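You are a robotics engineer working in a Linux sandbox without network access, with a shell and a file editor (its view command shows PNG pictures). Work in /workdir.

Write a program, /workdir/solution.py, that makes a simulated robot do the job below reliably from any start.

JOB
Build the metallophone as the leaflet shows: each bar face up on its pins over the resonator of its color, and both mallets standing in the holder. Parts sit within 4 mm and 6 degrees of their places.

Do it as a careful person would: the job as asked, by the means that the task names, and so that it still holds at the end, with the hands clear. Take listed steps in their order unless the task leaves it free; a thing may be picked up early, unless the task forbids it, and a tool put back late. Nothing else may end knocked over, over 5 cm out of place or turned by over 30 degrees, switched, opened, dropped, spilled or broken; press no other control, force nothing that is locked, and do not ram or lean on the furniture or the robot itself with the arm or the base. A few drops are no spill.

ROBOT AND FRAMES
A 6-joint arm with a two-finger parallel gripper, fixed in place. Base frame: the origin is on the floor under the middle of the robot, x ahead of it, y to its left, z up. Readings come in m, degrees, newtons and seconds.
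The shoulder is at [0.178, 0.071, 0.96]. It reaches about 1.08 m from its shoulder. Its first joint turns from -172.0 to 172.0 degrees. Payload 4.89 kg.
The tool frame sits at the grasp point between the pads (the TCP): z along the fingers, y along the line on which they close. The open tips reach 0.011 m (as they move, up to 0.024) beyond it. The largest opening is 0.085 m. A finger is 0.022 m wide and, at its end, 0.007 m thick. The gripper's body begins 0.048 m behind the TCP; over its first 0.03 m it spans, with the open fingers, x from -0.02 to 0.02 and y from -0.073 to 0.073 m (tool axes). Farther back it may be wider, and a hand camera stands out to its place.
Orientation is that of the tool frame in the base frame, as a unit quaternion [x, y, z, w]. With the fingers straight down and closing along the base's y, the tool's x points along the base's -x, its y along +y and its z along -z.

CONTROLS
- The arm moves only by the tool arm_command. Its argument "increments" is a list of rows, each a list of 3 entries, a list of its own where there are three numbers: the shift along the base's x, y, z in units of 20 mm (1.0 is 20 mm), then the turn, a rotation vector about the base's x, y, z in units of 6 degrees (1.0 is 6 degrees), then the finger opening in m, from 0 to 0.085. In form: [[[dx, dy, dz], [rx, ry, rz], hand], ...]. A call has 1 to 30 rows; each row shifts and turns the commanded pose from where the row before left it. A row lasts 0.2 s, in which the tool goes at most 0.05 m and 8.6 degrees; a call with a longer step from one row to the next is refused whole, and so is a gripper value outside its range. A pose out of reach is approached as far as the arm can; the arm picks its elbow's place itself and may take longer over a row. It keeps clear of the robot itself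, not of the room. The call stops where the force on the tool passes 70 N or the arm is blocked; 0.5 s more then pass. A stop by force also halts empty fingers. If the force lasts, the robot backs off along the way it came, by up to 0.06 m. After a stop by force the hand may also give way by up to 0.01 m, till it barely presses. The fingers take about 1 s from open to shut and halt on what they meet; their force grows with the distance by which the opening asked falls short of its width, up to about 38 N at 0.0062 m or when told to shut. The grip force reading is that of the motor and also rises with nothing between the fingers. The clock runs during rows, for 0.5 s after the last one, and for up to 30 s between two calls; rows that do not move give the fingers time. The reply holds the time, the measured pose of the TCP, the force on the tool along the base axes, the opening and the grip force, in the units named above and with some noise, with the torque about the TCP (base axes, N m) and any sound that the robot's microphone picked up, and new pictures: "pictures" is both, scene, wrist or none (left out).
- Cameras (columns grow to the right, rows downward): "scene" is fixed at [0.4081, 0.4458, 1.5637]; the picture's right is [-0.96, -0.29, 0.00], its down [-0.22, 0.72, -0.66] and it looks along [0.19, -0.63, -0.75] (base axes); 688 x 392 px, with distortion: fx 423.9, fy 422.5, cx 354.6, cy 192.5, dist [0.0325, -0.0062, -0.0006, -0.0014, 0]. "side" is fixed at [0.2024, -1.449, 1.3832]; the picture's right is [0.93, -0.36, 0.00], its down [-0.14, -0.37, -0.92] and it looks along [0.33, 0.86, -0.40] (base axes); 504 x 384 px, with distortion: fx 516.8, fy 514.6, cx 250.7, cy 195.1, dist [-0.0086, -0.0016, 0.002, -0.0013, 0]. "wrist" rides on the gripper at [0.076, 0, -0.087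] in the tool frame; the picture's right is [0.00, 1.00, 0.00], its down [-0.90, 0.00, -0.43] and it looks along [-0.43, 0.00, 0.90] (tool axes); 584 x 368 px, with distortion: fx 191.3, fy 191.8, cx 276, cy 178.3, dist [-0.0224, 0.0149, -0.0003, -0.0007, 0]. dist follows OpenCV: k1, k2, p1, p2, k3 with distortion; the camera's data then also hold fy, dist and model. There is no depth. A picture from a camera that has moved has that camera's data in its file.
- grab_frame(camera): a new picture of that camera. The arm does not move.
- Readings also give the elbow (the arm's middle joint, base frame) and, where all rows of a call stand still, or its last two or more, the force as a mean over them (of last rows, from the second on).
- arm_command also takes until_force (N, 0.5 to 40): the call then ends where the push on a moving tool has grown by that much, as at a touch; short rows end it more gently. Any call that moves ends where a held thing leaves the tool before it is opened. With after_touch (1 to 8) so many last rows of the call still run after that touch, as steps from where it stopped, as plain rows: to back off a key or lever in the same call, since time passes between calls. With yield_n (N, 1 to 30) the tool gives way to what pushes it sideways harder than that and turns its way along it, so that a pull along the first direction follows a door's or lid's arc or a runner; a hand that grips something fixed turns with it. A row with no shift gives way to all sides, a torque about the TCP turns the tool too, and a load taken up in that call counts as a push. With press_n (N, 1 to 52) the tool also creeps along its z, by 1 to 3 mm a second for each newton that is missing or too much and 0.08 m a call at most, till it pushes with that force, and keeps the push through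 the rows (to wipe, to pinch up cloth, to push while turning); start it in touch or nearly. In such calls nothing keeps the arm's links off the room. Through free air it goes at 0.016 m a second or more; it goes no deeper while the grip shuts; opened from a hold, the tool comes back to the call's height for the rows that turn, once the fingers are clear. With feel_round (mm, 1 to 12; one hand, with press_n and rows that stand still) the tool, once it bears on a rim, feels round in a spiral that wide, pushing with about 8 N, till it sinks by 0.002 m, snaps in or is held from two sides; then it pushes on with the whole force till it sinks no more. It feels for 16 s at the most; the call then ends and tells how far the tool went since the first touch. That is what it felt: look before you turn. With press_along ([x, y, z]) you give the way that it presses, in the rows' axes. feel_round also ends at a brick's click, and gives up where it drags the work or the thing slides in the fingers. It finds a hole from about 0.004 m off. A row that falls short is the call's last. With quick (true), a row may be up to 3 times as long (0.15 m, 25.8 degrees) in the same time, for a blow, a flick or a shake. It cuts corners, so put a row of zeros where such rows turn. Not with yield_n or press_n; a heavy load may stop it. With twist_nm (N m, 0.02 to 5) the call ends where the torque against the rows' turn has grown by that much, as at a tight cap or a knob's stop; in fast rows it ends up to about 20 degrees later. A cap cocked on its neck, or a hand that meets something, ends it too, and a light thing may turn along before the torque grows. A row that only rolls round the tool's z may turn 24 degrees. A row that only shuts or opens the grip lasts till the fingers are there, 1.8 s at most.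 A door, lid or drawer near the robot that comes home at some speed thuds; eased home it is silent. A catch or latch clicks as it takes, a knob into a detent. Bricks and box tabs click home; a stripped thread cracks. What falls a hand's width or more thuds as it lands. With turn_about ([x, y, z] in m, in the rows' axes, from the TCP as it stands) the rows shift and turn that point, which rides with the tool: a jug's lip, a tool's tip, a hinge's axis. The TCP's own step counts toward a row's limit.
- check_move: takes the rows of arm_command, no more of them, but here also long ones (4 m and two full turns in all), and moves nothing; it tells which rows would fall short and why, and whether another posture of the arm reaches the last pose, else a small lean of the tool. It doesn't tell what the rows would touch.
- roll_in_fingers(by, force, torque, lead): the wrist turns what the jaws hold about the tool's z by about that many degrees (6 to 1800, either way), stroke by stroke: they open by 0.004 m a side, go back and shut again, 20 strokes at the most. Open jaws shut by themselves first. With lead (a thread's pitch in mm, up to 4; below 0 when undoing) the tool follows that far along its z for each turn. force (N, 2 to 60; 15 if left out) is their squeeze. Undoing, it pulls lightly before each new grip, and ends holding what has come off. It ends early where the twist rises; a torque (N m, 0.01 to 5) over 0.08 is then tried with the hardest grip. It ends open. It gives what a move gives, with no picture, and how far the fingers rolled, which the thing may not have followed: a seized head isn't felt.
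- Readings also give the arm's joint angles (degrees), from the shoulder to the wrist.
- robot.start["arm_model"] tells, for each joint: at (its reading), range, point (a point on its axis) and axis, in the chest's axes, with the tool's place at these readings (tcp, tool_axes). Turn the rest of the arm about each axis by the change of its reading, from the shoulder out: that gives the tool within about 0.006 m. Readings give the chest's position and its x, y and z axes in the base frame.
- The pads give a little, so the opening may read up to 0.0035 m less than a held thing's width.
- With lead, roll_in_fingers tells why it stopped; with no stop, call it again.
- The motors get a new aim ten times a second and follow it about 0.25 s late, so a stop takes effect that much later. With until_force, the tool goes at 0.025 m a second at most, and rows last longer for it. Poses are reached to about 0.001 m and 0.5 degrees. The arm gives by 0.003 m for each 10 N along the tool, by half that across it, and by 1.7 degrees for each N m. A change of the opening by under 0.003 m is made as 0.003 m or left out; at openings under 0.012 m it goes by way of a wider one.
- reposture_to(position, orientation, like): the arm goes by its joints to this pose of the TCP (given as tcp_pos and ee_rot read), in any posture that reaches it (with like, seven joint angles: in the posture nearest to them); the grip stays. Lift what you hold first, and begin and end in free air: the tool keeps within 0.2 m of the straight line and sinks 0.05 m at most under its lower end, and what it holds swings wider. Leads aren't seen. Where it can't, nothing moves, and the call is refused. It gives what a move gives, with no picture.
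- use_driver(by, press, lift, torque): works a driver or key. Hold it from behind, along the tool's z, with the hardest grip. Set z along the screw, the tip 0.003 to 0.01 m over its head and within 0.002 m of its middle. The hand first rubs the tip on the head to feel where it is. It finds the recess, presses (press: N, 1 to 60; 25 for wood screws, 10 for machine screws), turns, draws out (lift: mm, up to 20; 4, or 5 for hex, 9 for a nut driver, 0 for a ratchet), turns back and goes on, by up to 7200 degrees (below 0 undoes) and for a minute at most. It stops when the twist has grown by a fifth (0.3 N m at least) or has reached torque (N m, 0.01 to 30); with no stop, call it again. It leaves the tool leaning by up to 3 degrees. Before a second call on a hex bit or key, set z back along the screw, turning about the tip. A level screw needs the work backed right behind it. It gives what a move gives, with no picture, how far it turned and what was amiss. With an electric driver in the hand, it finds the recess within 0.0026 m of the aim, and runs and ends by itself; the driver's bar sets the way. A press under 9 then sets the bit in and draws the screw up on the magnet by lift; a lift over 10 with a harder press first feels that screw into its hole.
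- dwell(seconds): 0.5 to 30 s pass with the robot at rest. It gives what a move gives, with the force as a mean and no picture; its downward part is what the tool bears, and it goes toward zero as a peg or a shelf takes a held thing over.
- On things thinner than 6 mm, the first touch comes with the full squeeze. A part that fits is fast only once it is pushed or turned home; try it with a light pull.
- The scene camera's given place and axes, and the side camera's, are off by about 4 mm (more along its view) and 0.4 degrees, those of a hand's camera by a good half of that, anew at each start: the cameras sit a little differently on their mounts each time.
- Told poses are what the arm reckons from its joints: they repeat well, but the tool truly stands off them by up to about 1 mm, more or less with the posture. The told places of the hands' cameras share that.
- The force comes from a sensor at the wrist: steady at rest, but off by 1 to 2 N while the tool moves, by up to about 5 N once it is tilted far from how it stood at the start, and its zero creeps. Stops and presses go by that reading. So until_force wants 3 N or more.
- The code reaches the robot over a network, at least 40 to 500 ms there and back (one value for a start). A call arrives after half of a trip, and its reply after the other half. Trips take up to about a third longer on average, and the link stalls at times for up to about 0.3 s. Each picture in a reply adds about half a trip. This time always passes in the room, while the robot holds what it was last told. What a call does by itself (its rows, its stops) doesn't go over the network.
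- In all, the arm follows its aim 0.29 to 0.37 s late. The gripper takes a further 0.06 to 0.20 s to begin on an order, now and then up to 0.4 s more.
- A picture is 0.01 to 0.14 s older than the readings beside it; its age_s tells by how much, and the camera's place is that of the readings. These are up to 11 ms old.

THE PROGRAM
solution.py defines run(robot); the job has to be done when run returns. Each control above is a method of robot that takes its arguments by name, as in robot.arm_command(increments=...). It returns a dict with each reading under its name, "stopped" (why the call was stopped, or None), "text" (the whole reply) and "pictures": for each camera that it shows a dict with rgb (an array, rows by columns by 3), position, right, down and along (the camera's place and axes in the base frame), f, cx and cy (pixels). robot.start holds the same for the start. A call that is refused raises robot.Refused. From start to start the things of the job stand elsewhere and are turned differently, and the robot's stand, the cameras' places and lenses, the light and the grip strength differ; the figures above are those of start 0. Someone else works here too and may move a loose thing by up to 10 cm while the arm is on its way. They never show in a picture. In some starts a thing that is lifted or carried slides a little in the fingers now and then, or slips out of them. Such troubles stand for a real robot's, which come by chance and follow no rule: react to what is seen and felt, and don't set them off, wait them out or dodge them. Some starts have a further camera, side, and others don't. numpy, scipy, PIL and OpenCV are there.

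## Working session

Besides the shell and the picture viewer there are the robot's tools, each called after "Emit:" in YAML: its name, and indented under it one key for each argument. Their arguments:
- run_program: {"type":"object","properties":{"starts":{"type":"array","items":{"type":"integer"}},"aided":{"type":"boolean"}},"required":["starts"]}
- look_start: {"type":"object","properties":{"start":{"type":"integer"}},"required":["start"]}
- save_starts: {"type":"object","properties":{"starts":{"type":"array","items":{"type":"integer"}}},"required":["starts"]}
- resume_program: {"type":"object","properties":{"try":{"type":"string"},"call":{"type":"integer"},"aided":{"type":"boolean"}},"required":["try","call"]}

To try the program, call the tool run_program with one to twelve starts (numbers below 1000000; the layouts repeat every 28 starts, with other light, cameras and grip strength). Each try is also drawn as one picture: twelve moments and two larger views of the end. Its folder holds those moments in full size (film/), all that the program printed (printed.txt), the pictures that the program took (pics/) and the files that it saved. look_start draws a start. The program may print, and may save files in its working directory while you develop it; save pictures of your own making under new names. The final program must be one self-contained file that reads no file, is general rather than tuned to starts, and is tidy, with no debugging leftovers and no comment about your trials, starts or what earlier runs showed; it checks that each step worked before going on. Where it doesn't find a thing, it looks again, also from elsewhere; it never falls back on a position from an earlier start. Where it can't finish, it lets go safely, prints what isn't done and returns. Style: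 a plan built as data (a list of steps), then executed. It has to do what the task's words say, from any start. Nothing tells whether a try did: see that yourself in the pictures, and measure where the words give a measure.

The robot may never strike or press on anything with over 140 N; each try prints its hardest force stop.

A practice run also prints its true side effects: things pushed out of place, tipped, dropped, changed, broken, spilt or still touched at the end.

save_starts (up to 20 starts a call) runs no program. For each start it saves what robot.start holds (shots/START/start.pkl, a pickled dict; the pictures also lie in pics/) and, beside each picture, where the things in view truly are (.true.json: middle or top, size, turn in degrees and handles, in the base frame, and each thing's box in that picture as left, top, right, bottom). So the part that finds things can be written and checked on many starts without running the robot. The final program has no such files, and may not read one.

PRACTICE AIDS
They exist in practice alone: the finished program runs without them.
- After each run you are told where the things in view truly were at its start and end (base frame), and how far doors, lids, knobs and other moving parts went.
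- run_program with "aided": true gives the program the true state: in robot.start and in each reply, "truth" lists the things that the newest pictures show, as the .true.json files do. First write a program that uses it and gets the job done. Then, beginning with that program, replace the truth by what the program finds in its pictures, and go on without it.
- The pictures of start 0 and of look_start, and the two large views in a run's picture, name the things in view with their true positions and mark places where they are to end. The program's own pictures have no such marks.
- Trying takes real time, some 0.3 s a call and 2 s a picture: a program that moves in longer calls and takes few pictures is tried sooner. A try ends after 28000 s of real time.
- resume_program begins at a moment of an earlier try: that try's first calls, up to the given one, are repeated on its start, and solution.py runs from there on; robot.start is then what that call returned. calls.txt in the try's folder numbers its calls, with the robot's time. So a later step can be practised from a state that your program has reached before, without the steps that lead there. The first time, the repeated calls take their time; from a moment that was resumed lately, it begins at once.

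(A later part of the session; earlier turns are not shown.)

View /workdir/v/a.png

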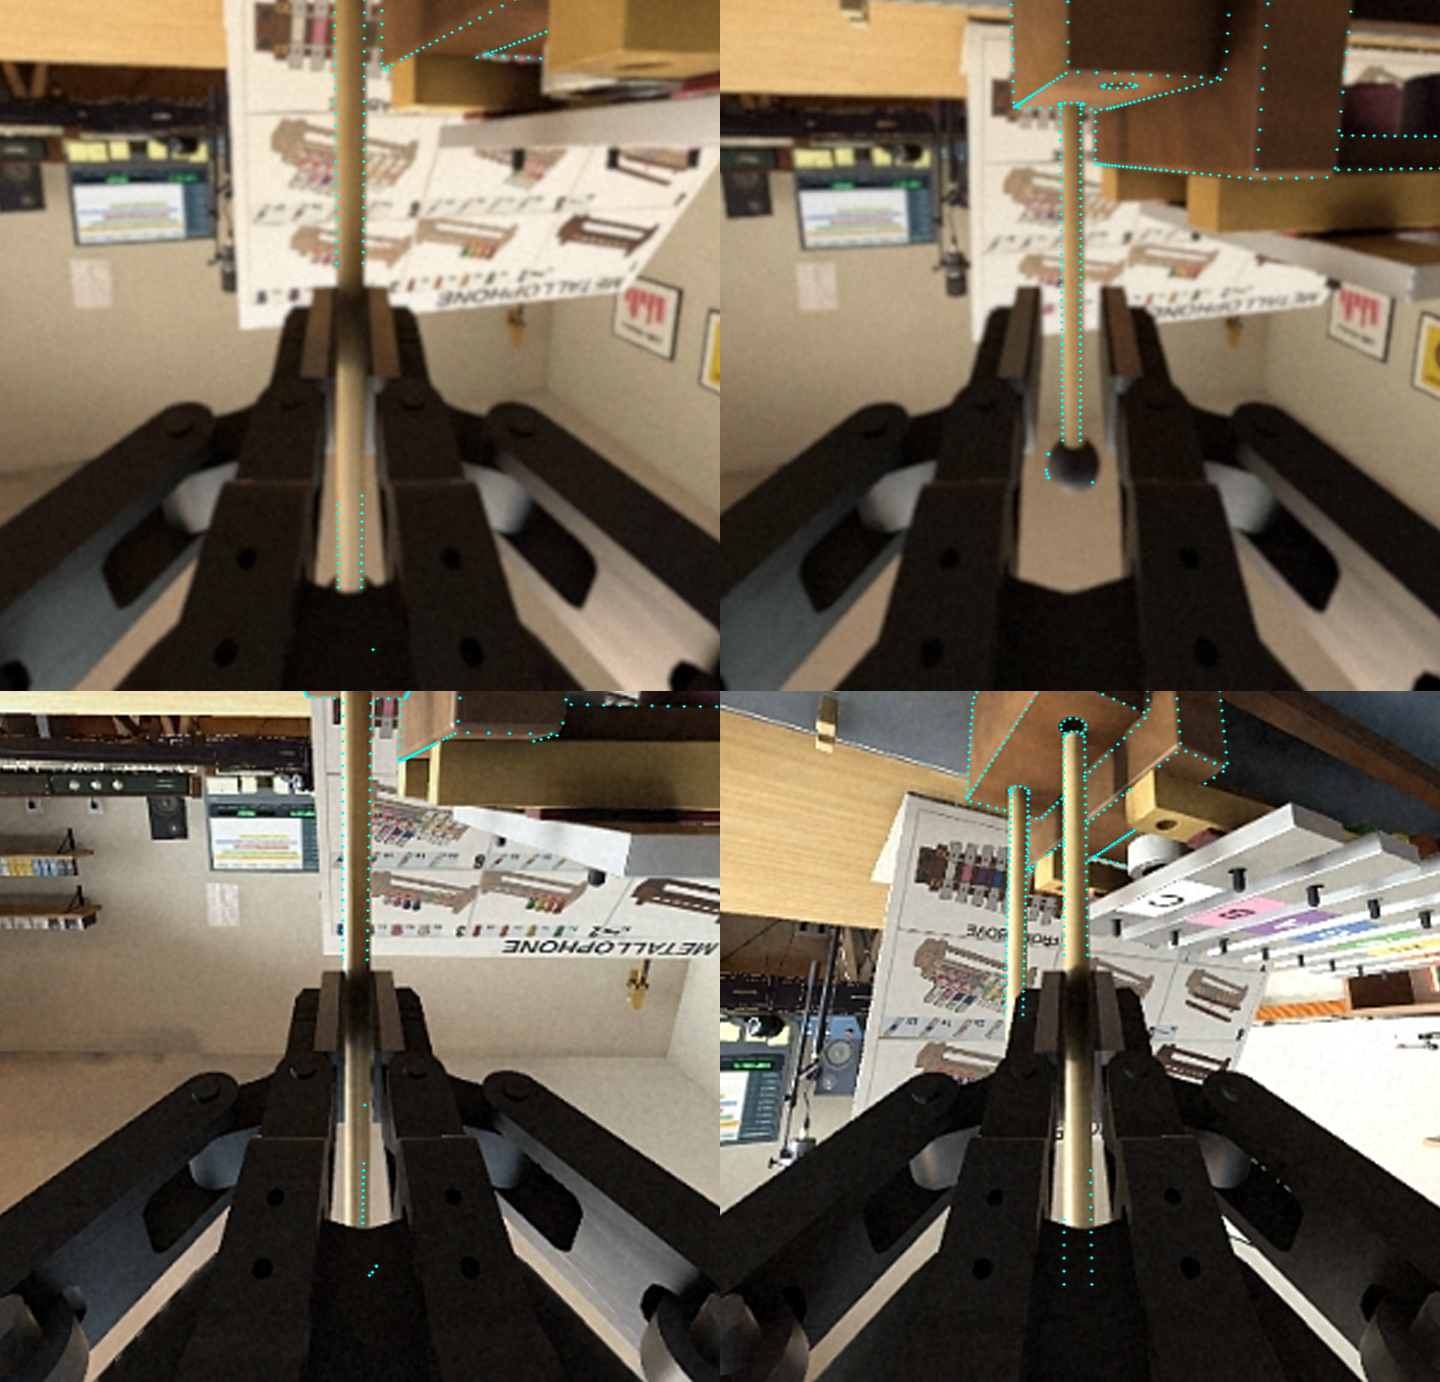

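```bash
cd /workdir && F='s/watch \[\([0-9.]*\) *\([0-9.]*\)[^]]*\]/watch \1 \2/'; for s in 25 9 13 10; do echo == $s; sed -n '/fit the far mallet/,$p' runs/014_start$s/log.txt | grep -E "^(STEP|carry|TROU|insert|verify|measure)" | cut -c1-112 | head -13; done; echo; grep -h "^insert" runs/014_start22/log.txt | tail -2; echo TROUBLES; for s in 3 0 25 9 13 10 22; do sed -n '1,/fit the far mallet/p' runs/014_start$s/log.txt | awk -v s=$s '/^STEP/{st=$4" "$5} /^TROU/{print s,st,$0} /^insert/{n[st]++} END{for(k in n) if(n[k]>1) printf "%s:%s=%d ",s,k,n[k]; print ""}' | uniq -c| cut -c1-150; done
```

```text
== 25
STEP fit the far mallet
carry far mallet 5.94 2 0 False 0.0015 [-20.     0.   113.53   0.   100.     0.  ]
measure far mallet [0.82 0.85] [-0.16 -0.35 -0.38 -0.01 -0.01  0.  ]
insert 50.9 46 15.5 [0. 0.] [-0.1  0.3] [0.7 0. ] [1.2, 0.4, 1.0] [-0.1 -0.  -1. ]
insert 50.9 46 15.5 [1.6 0. ] [-0.9 -0.4] [ 1.6 -0.5] [0.4, 1.0, 1.7] [-0.1 -0.  -1. ]
insert 50.7 46 15.5 [-1.6 -0. ] [0.7 0.1] [ 0.5 -0.2] [1.8, 0.2, 1.7] [-0.1 -0.  -1. ]
insert 51.3 46 15.5 [0. 0.] [-0.6 -0.3] [-0.  -0.6] [1.6, 0.0, 1.6] [-0.1 -0.  -1. ]
insert 51.2 46 15.5 [1.6 0. ] [-0.6  0.3] [ 1.3 -0.2] [0.9, -0.5, 2.0] [-0.1 -0.  -1. ]
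insert 51.2 46 15.5 [-1.6 -0. ] [0.3 0.8] [-0.7  0.3] [1.7, 0.2, 2.1] [-0.1 -0.  -1. ]
insert 50.9 46 15.5 [-0.   1.6] [0.1 0.7] [0.5 1.4] [2.0, -0.7, 1.7] [-0.1 -0.  -1. ]
insert 50.8 46 15.5 [ 0.  -1.6] [0.2 2. ] [0.2 0.4] [1.9, 1.0, 1.8] [-0.1 -0.  -1. ]
insert 51.1 46 15.5 [0. 0.] [ 0.5 -0.9] [ 1.1 -1.2] [1.6, 0.2, 1.9] [-0.1  0.  -1. ]
insert 51.0 46 15.5 [1.6 0. ] [ 0.4 -0.4] [ 2.9 -0.8] [1.7, 0.2, 2.3] [-0.1  0.  -1. ]
== 9
STEP fit the far mallet
carry far mallet 6.45 8 1 False 0.005 [-20.48   0.    95.49   0.   105.     0.  ]
measure far mallet [0.83] [ 0.7   0.17 -1.1   0.35 -0.01 -0.  ]
insert 47.4 46 5.0 [0. 0.] [-0.9 -0.3] [ 0.4 -0.7] [-1.2, 2.8, 1.6] [-0.3 -0.1 -1. ]
insert 46.4 46 5.0 [1.5 0.4] [-0.2 -0.5] [ 1.9 -0.6] [-0.4, 2.7, 2.7] [-0.3 -0.1 -1. ]
insert 5.4 46 5.0 [-1.5 -0.4] [ 0.3 -0.9] [-0.9 -2. ] [-1.1, 2.9, 1.8] [-0.3 -0.1 -1. ]
verify far mallet 0.64 0.5 [-0.05 -0.5  -0.12  0.2  -0.48  0.  ] True
STEP fit the near mallet
carry near mallet 4.57 2 1 False 0.0015 [-17.75   0.    96.46   0.   110.     0.  ]
measure near mallet [0.84 0.88] [-0.08 -0.45 -0.45 -0.01 -0.   -0.  ]
insert 43.5 46 8.5 [0. 0.] [0.4 0.1] [ 0.8 -0.1] [-0.7, 2.9, 2.6] [-0.2 -0.  -1. ]
insert 43.5 46 8.5 [0. 0.] [ 0.1 -0.2] [ 1.6 -0.2] [-0.1, 3.0, 2.7] [-0.2 -0.  -1. ]
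insert 43.4 46 8.5 [0. 0.] [-0.1  0.3] [0.1 0.3] [0.1, 2.6, 2.8] [-0.2 -0.  -1. ]
== 13
STEP fit the far mallet
carry far mallet 8.02 2 0 True 0.005 [-18.46   0.    70.     0.    90.     0.  ]
measure far mallet [0.82 0.86] [ 0.08  0.18 -0.59 -0.1  -0.   -0.  ]
carry far mallet 3.85 0 22 False 0.0015 [-19.81   0.   126.62   0.   130.     0.  ]
measure far mallet [0.87 0.88] [-3.68  0.06  2.04  0.27  2.14  0.23]
insert 2.1 46 1.5 [0. 0.] [-0.4 -0. ] [-0.4 -0. ] [0.8, -0.6, -1.4] [-0.6  0.3 -0.8]
verify far mallet 0.51 0.5 [ 0.08  0.46 -0.27 -0.6  -0.63 -0.  ] False
TROUBLE it does not sit in its place
verify far mallet 0.35 0.6 [0.4  0.42 0.05 0.02 0.02 0.  ] False
TROUBLE it was not found
verify far mallet 0.33 0.6 [ 0.32  0.5  -0.   -0.69 -0.77 -0.  ] False
TROUBLE it was not found
verify far mallet 0.31 0.6 [ 0.39  0.45 -0.   -0.58 -0.63 -0.  ] False
== 10
STEP fit the far mallet
carry far mallet 6.44 2 1 False 0.005 [-20.48   0.    95.49   0.   105.     0.  ]
measure far mallet [0.82 0.86] [ 0.11 -0.87  0.04 -0.17 -0.   -0.  ]
insert 5.5 46 5.0 [0. 0.] [-0.9 -0.7] [-0.9 -0.7] [5.5, 4.4, 5.7] [-0.3 -0.1 -1. ]
verify far mallet 0.53 0.3 [ 0.02 -0.26 -0.22  0.34  0.24 -0.  ] False
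TROUBLE it does not sit in its place
verify far mallet 0.35 0.6 [ 0.39 -0.41 -0.23 -0.02  0.85 -0.  ] False
carry far mallet 2.99 0 22 False 0.0015 [-16.81   0.   124.1    0.   130.     0.  ]
measure far mallet [0.41 0.43] [-0.04  0.34  3.55  0.15  0.    0.  ]
TROUBLE it is not where it was
verify far mallet 0.3 0.2 [ 0.15 -0.18  0.01  1.79  0.67 -0.01] False
TROUBLE no grip on it is in reach and clear of the other things
verify far mallet 0.29 0.3 [ 0.24 -0.08  0.    0.13  0.5   0.  ] False

insert 48.9 46 1.5 [2.8 1.6] [-0.1  0.2] [2.7 2.5] [0.9, 0.7, 0.3] [-0.6 -0.3 -0.8]
insert 2.0 46 1.5 [-2.8 -1.6] [0.7 0.6] [-2.2 -0.2] [0.8, 0.7, 0.0] [-0.6 -0.3 -0.8]
TROUBLES
      1 3:blue resonator=2 
      1 0 green resonator TROUBLE it is not where it was
      1 0 white resonator TROUBLE it does not sit in its place
      1 0 G bar TROUBLE the arm stopped on its way (stopped in row 7: the held thing left the tool; the commanded pose is now the measured one)
      3 0 G bar TROUBLE the fingers did not get hold of it
      1 0 G bar TROUBLE the arm stopped on its way (it fell short)
      1 0 G bar TROUBLE the fingers did not get hold of it
      1 0 G bar TROUBLE the arm stopped on its way (it fell short)
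      1 0:white resonator=3 0:red resonator=4 
      1 25 orange resonator TROUBLE the arm stopped on its way (stopped in row 5: the held thing left the tool; the commanded pose is now the measured
      1 25 near pin TROUBLE it is not where it was
      1 25:yellow resonator=4 
      1 9:white resonator=3 9:yellow resonator=3 9:far pin=3 9:orange resonator=3 
      1 13 yellow resonator TROUBLE it is not where it was
      1 13 near pin TROUBLE the arm stopped on its way (stopped in row 5: the held thing left the tool; the commanded pose is now the measured one)
      1 
      1 10:white resonator=5 
      1 22:white resonator=3 22:green resonator=17 
```

```bash
cd /workdir; ls; wc -l src/*
```

```text
__pycache__
base.py
build.sh
calib.py
debug.py
dev.py
ed.py
lib.py
oracle.py
pics
runs
shots
show.sh
solution.py
src
start0
up.py
v
   78 src/a_head.py
  128 src/b_shapes.py
   88 src/b_things.py
   95 src/c_0hand.py
  129 src/c_parts.py
  228 src/d_vision.py
  171 src/e_find.py
   87 src/f_arm.py
  169 src/g_bench.py
  146 src/h_plan.py
  312 src/i_job.py
 1631 total
```

```bash
cd /workdir; cat src/a_head.py src/b_shapes.py src/b_things.py src/c_0hand.py src/c_parts.py
```

```text
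"""Build the metallophone: resonators, pin rails, tone bars and mallets, in the leaflet's order.

Every part has a small 3D model. Parts are found by searching the pictures for their outlines and
colours, and measured by fitting the model's edges to the hand camera's pictures. Grasps are chosen
with a model of the arm and the hand, so that they reach and stay clear at both ends of a carry.
Lengths are in metres and angles in degrees unless a name says otherwise.
"""
from collections import namedtuple
from functools import cached_property, partial
from itertools import product

import cv2
import numpy as np
from numpy.linalg import inv as inverse
from scipy.spatial.transform import Rotation

MM = 0.001
X, Y, Z = np.eye(3)


# ---------------------------------------------------------------- poses

def unit(v):
    return v / np.maximum(np.linalg.norm(v, axis=-1, keepdims=True), 1e-12)


def turn(axis, degrees):
    return Rotation.from_rotvec(np.radians(degrees)[..., None] * axis).as_matrix()


def rotvec(rotation):
    return Rotation.from_matrix(rotation).as_rotvec(degrees=True)


def pose(position=(0, 0, 0), rotation=np.eye(3)):
    """A 4 x 4 pose, or a stack of them."""
    position, rotation = np.asarray(position, float), np.asarray(rotation, float)
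    out = np.zeros(np.broadcast_shapes(position.shape[:-1], rotation.shape[:-2]) + (4, 4))
    out[..., :3, :3], out[..., :3, 3], out[..., 3, 3] = rotation, position, 1
    return out


def apply(T, points):
    return np.asarray(points, float) @ np.swapaxes(T[..., :3, :3], -1, -2) + T[..., None, :3, 3]


def shifted(T, by):
    return pose(T[..., :3, 3] + by, T[..., :3, :3])


def nudge(step):
    """The pose of a small step: a shift in metres, then a rotation vector in radians."""
    return pose(step[..., :3], Rotation.from_rotvec(step[..., 3:]).as_matrix())


def step_of(T):
    return np.r_[T[:3, 3], Rotation.from_matrix(T[:3, :3]).as_rotvec()]


def axes_from(z, x):
    """The rotation with this z axis and with its x axis as near to x as can be."""
    z = unit(np.asarray(z, float))
    y = unit(np.cross(z, x))
    return np.stack(np.broadcast_arrays(np.cross(y, z), y, z), -1)


def sin(degrees):
    return np.sin(np.radians(degrees))


def cos(degrees):
    return np.cos(np.radians(degrees))


def angle(a, b):
    return np.degrees(np.arccos(np.clip(np.sum(unit(a) * unit(b), -1), -1, 1)))


# ---------------------------------------------------------------- models of the things

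Outline = namedtuple('Outline', 'places tangents outs tones weights')


class Shape:
    """Solids (boxes, and rods along z), with the edges and colours that a picture shows of them.

    It is built in millimetres. An edge has a tone: -1 where the feature is darker than what
    surrounds it, +1 where it is lighter, 0 for either.
    """

    def __init__(self):
        self.boxes, self.rods, self.colours = np.zeros((0, 6)), np.zeros((0, 5)), {}
        self.edges, self.flanks = np.zeros((0, 14)), np.zeros((0, 9))

    def _edge(self, places, tangents, outs, faces, tone, weight):
        columns = np.broadcast_arrays(places * MM, tangents, outs, faces)
        self.edges = np.r_[self.edges, np.hstack(columns + (np.tile([tone, weight], (len(places), 1)),))]

    def _flank(self, middle, axis, radius, tone):
        self.flanks = np.r_[self.flanks, [[*np.multiply(middle, MM), *axis, side * radius * MM, tone, 1] for side in (-1, 1)]]

    def line(self, a, b, faces=(Z, Z), weight=1.0):
        a, b = np.array(a, float), np.array(b, float)
        count = max(2, round(np.linalg.norm(b - a) / 4))
        self._edge(a + np.outer((np.arange(count) + 0.5) / count, b - a), unit(b - a), *faces, 0, weight)

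    def circle(self, centre, radius, face=Z, tone=0):
        count = 12 if radius < 7 else 28
        outs = turn(Z, 360 * (np.arange(count) + 0.5) / count) @ X
        self._edge(centre + radius * outs, np.cross(Z, outs), outs, face, tone, 1)

    def box(self, xs, ys, zs, weight=1.0):
        low, high = np.array([sorted(xs), sorted(ys), sorted(zs)], float).T
        self.boxes = np.r_[self.boxes, [np.r_[low + high, high - low] * MM / 2]]
        for corner, axis in product(product((0, 1), repeat=3), range(3)):
            if weight and not corner[axis] and high[axis] - low[axis] > 4:
                a, faces = np.where(corner, high, low), np.delete(np.diag(2.0 * np.array(corner) - 1), axis, 0)
                self.line(a, np.where(np.arange(3) == axis, high, a), faces, weight)

    def rod(self, x, y, zs, radius, tone=0):
        self.rods = np.r_[self.rods, [np.array([x, y, np.mean(zs), radius, np.ptp(zs) / 2]) * MM]]
        count = max(3, round(np.ptp(zs) / 3))
        for z in min(zs) + np.ptp(zs) * (np.arange(count) + 0.5) / count:
            self._flank((x, y, z), Z, radius, tone)

    def ball(self, z, radius):
        self.rods = np.r_[self.rods, [np.array([0, 0, z, 0.9 * radius, 0.8 * radius]) * MM]]
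        for axis in product((-1, 0, 1), (-1, 0, 1), (0.2, 1.2)):
            self._flank((0, 0, z), unit(np.array(axis)), radius, -1)

    def paint(self, colour, xs, ys, zs):
        self.colours[colour] = np.array(list(product(xs, ys, zs))) * MM

    def outline(self, eye, stride=1):
        """The edge points for an eye at this place, or for each of several; those turned away weigh nothing."""
        eye, edges, flanks = eye[..., None, :], self.edges[::stride], self.flanks[::stride]
        sight = eye - edges[:, :3]
        facing = np.maximum(np.sum(sight * edges[:, 6:9], -1), np.sum(sight * edges[:, 9:12], -1)) > 0
        fixed = [np.broadcast_to(edges[:, k:k + 3], sight.shape) for k in (0, 3, 6)]
        axes, radii = flanks[:, 3:6], flanks[:, 6:7]
        across = np.cross(axes, eye - flanks[:, :3])
        share = np.minimum(np.abs(radii) / np.maximum(np.linalg.norm(across, axis=-1, keepdims=True), 1e-9), 0.999)
        outs = share * np.cross(unit(across), axes) + np.sign(radii) * np.sqrt(1 - share ** 2) * unit(across)
        rounded = [flanks[:, :3] + np.abs(radii) * outs, np.broadcast_to(axes, outs.shape), outs]
        return Outline(*(np.concatenate(pair, -2) for pair in zip(fixed, rounded)), np.r_[edges[:, 12], flanks[:, 7]],
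                       np.concatenate([facing * edges[:, 13], np.ones(outs.shape[:-1])], -1))

    def hides(self, eye, points, skin):
        """Which points lie behind the solids, taken as thinner by skin, for an eye at this place."""
        rays = points - eye
        rays[np.abs(rays) < 1e-9] = 1e-9
        hidden = np.zeros(len(points), bool)
        for box in self.boxes:
            a, b = (box[:3] - box[3:] + skin - eye) / rays, (box[:3] + box[3:] - skin - eye) / rays
            enter, leave = np.minimum(a, b).max(1), np.maximum(a, b).min(1)
            hidden |= (enter < leave) & (enter < 1) & (leave > 0)
        flat = np.sum(rays[:, :2] ** 2, 1)
        for x, y, z, radius, half in self.rods:
            offset = eye[:2] - (x, y)
            middle = -(rays[:, :2] @ offset) / flat
            square = middle ** 2 - (offset @ offset - (radius - skin) ** 2) / flat
            span = np.sqrt(np.maximum(square, 0))
            a, b = (z - half + skin - eye[2]) / rays[:, 2], (z + half - skin - eye[2]) / rays[:, 2]
            enter, leave = np.maximum(middle - span, np.minimum(a, b)), np.minimum(middle + span, np.maximum(a, b))
            hidden |= (square > 0) & (enter < leave) & (enter < 1) & (leave > 0)
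        return hidden

    def distance(self, points):
        """How far the points are from the solids; below zero inside them."""
        overs = [np.abs(points - box[:3]) - box[3:] for box in self.boxes]
        for x, y, z, radius, half in self.rods:
            overs.append(np.stack([np.hypot(points[..., 0] - x, points[..., 1] - y) - radius,
                                   np.abs(points[..., 2] - z) - half], -1))
        return np.min([np.linalg.norm(np.maximum(over, 0), axis=-1) + np.minimum(over.max(-1), 0)
                       for over in overs], 0)

    @cached_property
    def bounds(self):
        """The middle and the half sizes of the box around all solids."""
        middles = np.r_[self.boxes[:, :3], self.rods[:, :3]]
        halves = np.r_[self.boxes[:, 3:], self.rods[:, [3, 3, 4]]]
        low, high = (middles - halves).min(0), (middles + halves).max(0)
        return (low + high) / 2, (high - low) / 2

    @cached_property
    def skin(self):
        """Points spread over the solids' surfaces."""
        rings = turn(Z, np.arange(0, 360, 45)) @ X
        found = [self.edges[::3, :3]]
        for x, y, z, radius, half in self.rods:
            found += [(x, y, z + level) + radius * rings for level in np.linspace(-half, half, 2 + int(half / 0.008))]
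        return np.concatenate(found)

    @cached_property
    def core(self):
        """Points spread through the solids."""
        middle, half = self.bounds
        points = middle + half * np.random.default_rng(0).uniform(-1, 1, (4000, 3))
        return points[self.distance(points) < -0.5 * MM][:60]

    def surface(self, random, count):
        """Random points on and in the solids."""
        points = self.bounds[0] + self.bounds[1] * random.uniform(-1, 1, (count, 3))
        return points[self.distance(points) < 0][:int(count * min(1, self.bounds[1].max() / 0.2) ** 3)]


class Body:
    """A shape at a pose, which is None until it has been found."""

    stances = [np.eye(3)]  # the ways it lies on a flat top, with its length along x
    repeats = ()  # shifts along its x axis that leave it looking much the same

    def __init__(self, name, shape, at=None):
        self.name, self.shape, self.pose = name, shape, at

    @property
    def middle(self):
        return apply(self.pose, [self.shape.bounds[0]])[0]

    def distance(self, points, limit=0.03):
        """How far the points are from this body, up to the limit."""
        local, (middle, half) = apply(inverse(self.pose), points), self.shape.bounds
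        near = np.all(np.abs(local - middle) < half + np.asarray(limit)[..., None], -1)
        found = np.full(near.shape, np.inf)
        if near.any():
            found[near] = self.shape.distance(local[near])
        return np.minimum(found, limit)

    def hides(self, eye, points, skin):
        back = inverse(self.pose)
        local, eye = apply(back, points), apply(back, [eye])[0]
        middle, half = self.shape.bounds
        near = np.linalg.norm(np.cross(unit(local - eye), middle - eye), axis=1) < np.linalg.norm(half)
        hidden = np.zeros(len(points), bool)
        if near.any():
            hidden[near] = self.shape.hides(eye, local[near], skin)
        return hidden


# The kit, in millimetres. The frame's origin is on the mat under the middle of its row of holes,
# and its y axis points to its wide end.
NOTES = [('red', 'low C', 0), ('orange', 'D', 2), ('yellow', 'E', 4), ('green', 'F', 5),
         ('blue', 'G', 7), ('purple', 'A', 9), ('pink', 'B', 11), ('white', 'high C', 12)]
HOLE_ROW = 140 - 40.0 * np.arange(8)
FRAME_TOP, HOLDER_TOP, HOLDER_FLOOR, MAT_THICKNESS = 76, 54, 8, 9
PEG_Y, PEG_HEIGHT, RAIL_SLANT = 171, 12, 0.0588
COLLAR, FOOT, RAIL_TOP, FELT_TOP, PIN_TOP, BAR_THICKNESS = 12, 3.5, 14, 17, 33, 8
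MALLET_X, MALLET_Y = 24, -200


def rail_x(y):
    """How far the rails run from the frame's middle line."""
    return 46.25 + RAIL_SLANT * y


class Frame(Body):
    stances = [turn(Z, 90)]

    def __init__(self):
        shape = Shape()
        shape.box((-26, 26), (-161, 161), (FRAME_TOP - 10, FRAME_TOP), 0.5)
        shape.box((-76, 76), (161, 181), (0, FRAME_TOP), 0.5)
        shape.box((-55.5, 55.5), (-161, -181), (0, FRAME_TOP), 0.5)
        shape.box((-42, 42), (-181, -218), (0, HOLDER_TOP), 0.5)
        for side in (-1, 1):
            shape.box((side * 34, side * 44), (-161, 161), (6, 16), 0)
            shape.circle((side * MALLET_X, MALLET_Y, HOLDER_TOP), 4.4, tone=-1)
            for y in (PEG_Y, -PEG_Y):
                shape.rod(side * rail_x(y), y, (FRAME_TOP, FRAME_TOP + PEG_HEIGHT - 1), 3, 1)
        for y in HOLE_ROW:
            shape.circle((0, y, FRAME_TOP), 13.6)
        shape.paint('walnut', (-20, 20), np.linspace(-200, 170, 12), [FRAME_TOP - 7])
        super().__init__('frame', shape)


class Mat(Body):
    def __init__(self):
        shape = Shape()
        shape.box((-439.5, 439.5), (-168, 168), (-MAT_THICKNESS, 0))
        shape.paint('grey', np.linspace(-425, 425, 7), (-155, 155), [0])
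        super().__init__('mat', shape)


class Leaflet(Body):
    stances = [turn(X, 60)]

    def __init__(self):
        shape = Shape()
        shape.box((-210, 210), (0, 297), (-3, 0))
        shape.box((-209, 209), (1, 296), (-60, -1), 0)
        shape.paint('white', np.linspace(-203, 203, 5), (6, 100, 200, 291), [0])
        super().__init__('leaflet', shape)


# ---------------------------------------------------------------- model of the robot

OPEN = 0.085
HAND_CAMERA = pose((0.0756, 0, -0.0866), axes_from((-0.431, 0, 0.9024), Y))
SHOULDER = np.array([0.06, 0, 0.96])
SIDE_STEP, WRIST_LINK, TOOL_LINK, LONGEST_SPAN = 0.134, 0.1, 0.242, 0.797

Posture = namedtuple('Posture', 'wrist across out forearm span roll lean')


def fingertip(opening):
    """How far the fingertips reach beyond the TCP at this opening."""
    return np.sqrt(0.0575 ** 2 - (opening / 2 - 0.0057) ** 2) - 0.033


def hand_links(opening):
    """One finger's links as (y, z) of both ends, half their thickness, and half their width along x."""
    pad, tip = opening / 2, fingertip(opening)
    knuckle, heel = (pad + 0.0075, tip - 0.0445), (pad + 0.0255, tip - 0.051)
    crank = (0.055 + 0.007 * opening / OPEN, -0.0635 - 0.0235 * opening / OPEN)
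    return [((pad + 0.0037, tip - 0.0037), (pad + 0.0037, tip - 0.036), 0.0037, 0.011),
            ((pad + 0.008, tip - 0.041), heel, 0.007, 0.0135),
            (knuckle, (0.0132, -0.0775), 0.007, 0.0195),
            (heel, crank, 0.007, 0.0135),
            (crank, (0.0306, -0.0835), 0.007, 0.0135)]


def hand_blocks(opening):
    """Corners of the blocks that make up the hand, in the tool's frame."""
    blocks = [np.array(list(product((-0.02, 0.02), (-0.03, 0.03), (-0.063, -0.08)))),
              np.array(list(product((-0.032, 0.032), (-0.042, 0.042), (-0.074, -0.09))))]
    for (a, b, thick, wide), side in product(hand_links(opening), (-1, 1)):
        along = unit(np.subtract(b, a)) * thick
        across = np.array([along[1], -along[0]])
        ends = [end + sign * across for end in (a - along, b + along) for sign in (-1, 1)]
        blocks.append(np.array([(x, side * y, z) for y, z in ends for x in (-wide, wide)]))
    return blocks


def hand_balls(opening):
    """The hand as balls (x, y, z, radius) in the tool's frame, the bulky parts with room to spare."""
    balls = [(0, 0, -0.1, 0.046), (0, 0, -0.135, 0.052), (0, 0, -0.18, 0.055), (0, 0, -TOOL_LINK, 0.065),
             (0.081, 0, -0.098, 0.027), (0.055, 0, -0.125, 0.025), (-0.05, 0, -0.125, 0.027)]
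    links = hand_links(opening)
    for side in (-1, 1):
        balls += [(x, side * (opening / 2 + y), fingertip(opening), 0) for x in (-0.011, 0, 0.011) for y in (0, 0.007)]
        for index, (a, b, thick, wide) in enumerate(links):
            spare = 2 * MM if index else 0
            balls += [(x, side * y, z, thick + spare) for y, z in np.linspace(a, b, (5, 2, 3, 3, 2)[index])
                      for x in np.linspace(thick - wide, wide - thick, 2 if index else 3)]
    return np.array(balls)


def posture(tools):
    """Where the arm's wrist stands for these tool poses, how far the arm is stretched and its last joints turned."""
    x, z = tools[..., :3, 0], tools[..., :3, 2]
    wrist = tools[..., :3, 3] - TOOL_LINK * z
    ahead, left, _ = np.moveaxis(wrist - SHOULDER, -1, 0)
    heading = np.arctan2(left, ahead) - np.arcsin(SIDE_STEP / np.maximum(np.hypot(ahead, left), SIDE_STEP))
    across = np.stack([-np.sin(heading), np.cos(heading), 0 * heading], -1)
    out = unit(np.cross(z, across))
    forearm = wrist - WRIST_LINK * out - SIDE_STEP * across
    roll = np.degrees(np.arctan2(np.sum(np.cross(x, out) * z, -1), -np.sum(x * out, -1)))
    return Posture(wrist, across, out, forearm, np.linalg.norm(forearm - SHOULDER, axis=-1), roll, np.abs(angle(z, across) - 90))


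def strain(tools):
    """How awkward these tool poses are for the arm; infinite where it cannot take them."""
    arm, tilt = posture(tools), angle(tools[..., :3, 2], -Z)
    able = (arm.span < LONGEST_SPAN) & (arm.span > 0.2) & (np.abs(arm.roll) < 168) & (arm.lean < 62) & (tilt < 93)
    return np.where(able, (np.maximum(arm.span - 0.755, 0) / 0.035) ** 2 + 0.5 * (arm.roll / 170) ** 4 + (tilt / 45) ** 2, np.inf)


def robot_balls(tools, opening):
    """The middles and radii of balls that cover the hand and the wrist."""
    hand, arm = hand_balls(opening), posture(tools)
    joints = [arm.wrist - WRIST_LINK * arm.out, arm.forearm + SIDE_STEP / 2 * arm.across, arm.forearm]
    return np.concatenate([apply(tools, hand[:, :3]), np.stack(joints, -2)], -2), np.r_[hand[:, 3], 0.065, 0.065, 0.07]


def sweep(start, end, stride, degrees=7.5):
    """Tool poses on the straight way from start to end, with the last joint turning evenly inside its range."""
    rolls = posture(np.array([start, end])).roll
    count = int(max(np.linalg.norm(end[:3, 3] - start[:3, 3]) / stride, 1e-3) + 0.999)
    while True:
        share = np.linspace(0, 1, count + 1)[:, None]
        places, z = (start[:3, k] + share * (end[:3, k] - start[:3, k]) for k in (3, 2))
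        out = posture(pose(places, axes_from(z, X + Y))).out
        way = pose(places, axes_from(z, -out) @ turn(Z, np.interp(share[:, 0], (0, 1), rolls)))
        widest = np.linalg.norm(rotvec(way[1:, :3, :3] @ np.swapaxes(way[:-1, :3, :3], 1, 2)), axis=1).max()
        if widest <= degrees:
            return way[1:]
        count = int(count * widest / degrees) + 1


# ---------------------------------------------------------------- the parts and the ways to hold them

# tools: tool poses in the part's frame that hold it alike, given its symmetry. A grip that is not
# final serves only to set the part down in a better way.
Grip = namedtuple('Grip', 'tools width cost final')
AWKWARD = 2.0  # grips that cost this much are considered only where the others fail
DOWN = np.diag([-1.0, 1.0, -1.0])


def tilted(degrees):
    """The tool pointing down and leaning about its closing line; above zero its camera is the lower side."""
    return turn(Y, -degrees) @ DOWN


def grip(point, rotation, width, bite, turns, cost=0.0, final=True):
    """A grip of this width whose fingertips reach by bite beyond a point of the part (all in mm)."""
    tool = pose(np.multiply(point, MM) - rotation[:, 2] * (fingertip(width * MM) - bite * MM), rotation)
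    return Grip(pose(rotation=turn(Z, np.arange(turns) * 360 / turns)) @ tool, width * MM, cost, final)


class Part(Body):
    """A loose part. Its seat is its place in the frame's axes, and it starts to engage at entry above that.

    keys are the points that engage; they find their way from about capture off. It may be let go up to
    longest_drop above its seat. rests are the ways to set it down on the mat.
    """

    capture, longest_drop, rests, letter = 1.6 * MM, 3 * MM, [np.eye(3)], None

    def __init__(self, name, shape, seat, entry, grips, keys):
        super().__init__(name, shape)
        self.seat, self.entry, self.grips, self.keys = seat, entry * MM, grips, np.array(keys) * MM
        self.seated, self.misses = False, []


class Tube(Part):
    """A resonator along z, with its origin in the middle of its mouth."""

    capture = 2.6 * MM

    def __init__(self, index):
        colour, _, semitone = NOTES[index]
        shape, length = Shape(), 81.9 / 2 ** (semitone / 12) - 3
        shape.rod(0, 0, (-COLLAR, 0), 16)
        shape.rod(0, 0, (FOOT - length, -COLLAR), 12.8)
        shape.rod(0, 0, (-length, FOOT - length), 11)
        shape.circle((0, 0, 0), 16)
        shape.circle((0, 0, 0), 10, tone=-1)
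        shape.circle((0, 0, -COLLAR), 16, -Z)
        shape.circle((0, 0, FOOT - length), 12.8, -Z)
        shape.paint(colour, (-8.5, 8.5), (-8.5, 8.5), (-1, -COLLAR, 6 - length))
        grips = [grip((0, 0, -COLLAR / 2), tilted(tilt), 32, 4 + abs(tilt) / 20, 24, 0.4 * (tilt < 0))
                 for tilt in range(-60, 76, 5)]
        grips += [grip((0, 0, z), tilted(side * tilt), 32, 4, 24, AWKWARD + abs(z + 6) / 10, final=tilt < 75)
                  for z in (-1, -6, -11, -16) for side in (-1, 1) for tilt in range(30, 141, 10) if z > -tilt / 4]
        super().__init__(f'{colour} resonator', shape, pose((0, HOLE_ROW[index] * MM, (FRAME_TOP + COLLAR) * MM)),
                         length - COLLAR, grips, [(0, 0, -length)])
        self.longest_drop = min(self.entry - 10 * MM, 20 * MM)
        self.rests = [np.eye(3), turn(Y, 90 - np.degrees(np.arctan(3.2 / (length - COLLAR - FOOT))))]
        self.stances = [np.eye(3), turn(X, 180), turn(Y, 90)]


class Rail(Part):
    """A pin rail along x, with its origin in the middle of its underside."""

    stances, repeats = [np.eye(3), turn(X, 90)], (-0.08, -0.04, 0.04, 0.08)
    PINS = HOLE_ROW * np.hypot(1, RAIL_SLANT)

    def __init__(self, side):
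        shape = Shape()
        shape.box((-182, 182), (-8, 8), (0, RAIL_TOP))
        shape.box((-157.5, 157.5), (-5.5, 5.5), (RAIL_TOP, FELT_TOP), 0.5)
        for end in (-1, 1):
            shape.circle((end * 171.3, 0, RAIL_TOP), 3.4, tone=-1)
        for x in self.PINS:
            shape.rod(x, 0, (FELT_TOP, PIN_TOP - 0.5), 1.9, -1)
        shape.paint('maple', np.linspace(-178, 178, 8), (-7, 7), [3])
        shape.paint('black', self.PINS, [0], [26])
        grips = [grip((x, 0, 3 + 11 * sin(abs(tilt))), tilted(tilt), 16, 0, 2, abs(x) / 30)
                 for x in (0, -20, 20, -40, 40) for tilt in (0, -12, 12)]
        grips += [grip((x, side * (11 * cos(tilt) - 6), z), turn(X, -side * tilt) @ turn(Z, yaw) @ DOWN, 3.8, 0, 2,
                       AWKWARD + (z - 23) / 3, final=False)  # by a pin, to right a rail that lies on its side
                  for x in self.PINS[3:5] for side in (-1, 1) for yaw in (-90, 90) for tilt in (45, 55, 65) for z in (23, 26, 29)]
        seat = pose((side * rail_x(0) * MM, 0, FRAME_TOP * MM), axes_from(Z, (side * RAIL_SLANT, 1, 0)))
        super().__init__(f'{"far" if side > 0 else "near"} pin rail', shape, seat, PEG_HEIGHT, grips,
                         [(-171.3, 0, 0), (171.3, 0, 0)])


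class Bar(Part):
    """A tone bar along x, with its origin in the middle of its face and the top of its letter toward x."""

    def __init__(self, index):
        colour, note, semitone = NOTES[index]
        shape, half = Shape(), 99.5 / 2 ** (semitone / 24)
        shape.box((-half, half), (-13, 13), (-BAR_THICKNESS, 0))
        for end in (-1, 1):
            shape.circle((end * rail_x(HOLE_ROW[index]), 0, 0), 2.7, tone=-1)
            shape.line((end * 22, -13, 0), (end * 22, 13, 0))
        shape.paint(colour, (-18, -14, 14, 18), (-8, 8), [0])
        grips = [grip((x, 0, 11 * sin(abs(tilt)) - depth), tilted(tilt), 26, 0, 2, abs(x) / 12 + (BAR_THICKNESS - depth) / 3)
                 for x in (0, -12, 12) for tilt in (0, -12, 12) for depth in (BAR_THICKNESS, 5.5)]
        grips += [grip((x, 0, -4), turn(X, roll) @ DOWN, 26, 13 * sin(abs(roll)) - 4 * cos(roll) + bite, 2,
                       AWKWARD + (5 - bite) / 2 + abs(x) / 20, final=False)  # by its edges, for a bar that leans sideways
                  for x in (0, -20, 20) for roll in np.outer((-1, 1), range(15, 46, 5)).flat for bite in (2, 3.5, 5)]
        seat = pose((0, HOLE_ROW[index] * MM, (FRAME_TOP + FELT_TOP + BAR_THICKNESS) * MM))
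        super().__init__(f'{note} bar', shape, seat, PIN_TOP - FELT_TOP, grips,
                         [(end * rail_x(HOLE_ROW[index]), 0, -BAR_THICKNESS) for end in (-1, 1)])
        self.letter = note[-1]


class Mallet(Part):
    """A mallet along z, with its origin at the end of its handle."""

    stances, rests, longest_drop = [turn(Y, 90)], [turn(Y, 87.9)], 25 * MM

    def __init__(self, side):
        shape = Shape()
        shape.rod(0, 0, (0, 179), 3.6, 1)
        shape.ball(189, 10.5)
        shape.circle((0, 0, 0), 3.6, -Z, 1)
        shape.paint('maple', [0], [0], np.linspace(4, 172, 12))
        shape.paint('black', (-4, 4), (-4, 4), (185, 193))
        grips = [grip((0, 0, z), tilted(tilt), 7.2, (depth - 11 * cos(tilt)) / sin(tilt), 24, abs(z - 90) / 60 + cost)
                 for z in (70, 90, 110) for tilt in range(50, 91, 5) for depth, cost in ((9, 0), (6, 0.7), (4, AWKWARD))]
        super().__init__(f'{"far" if side > 0 else "near"} mallet', shape,
                         pose(np.array([side * MALLET_X, MALLET_Y, HOLDER_FLOOR]) * MM), HOLDER_TOP - HOLDER_FLOOR,
                         grips, [(0, 0, 0)])
```

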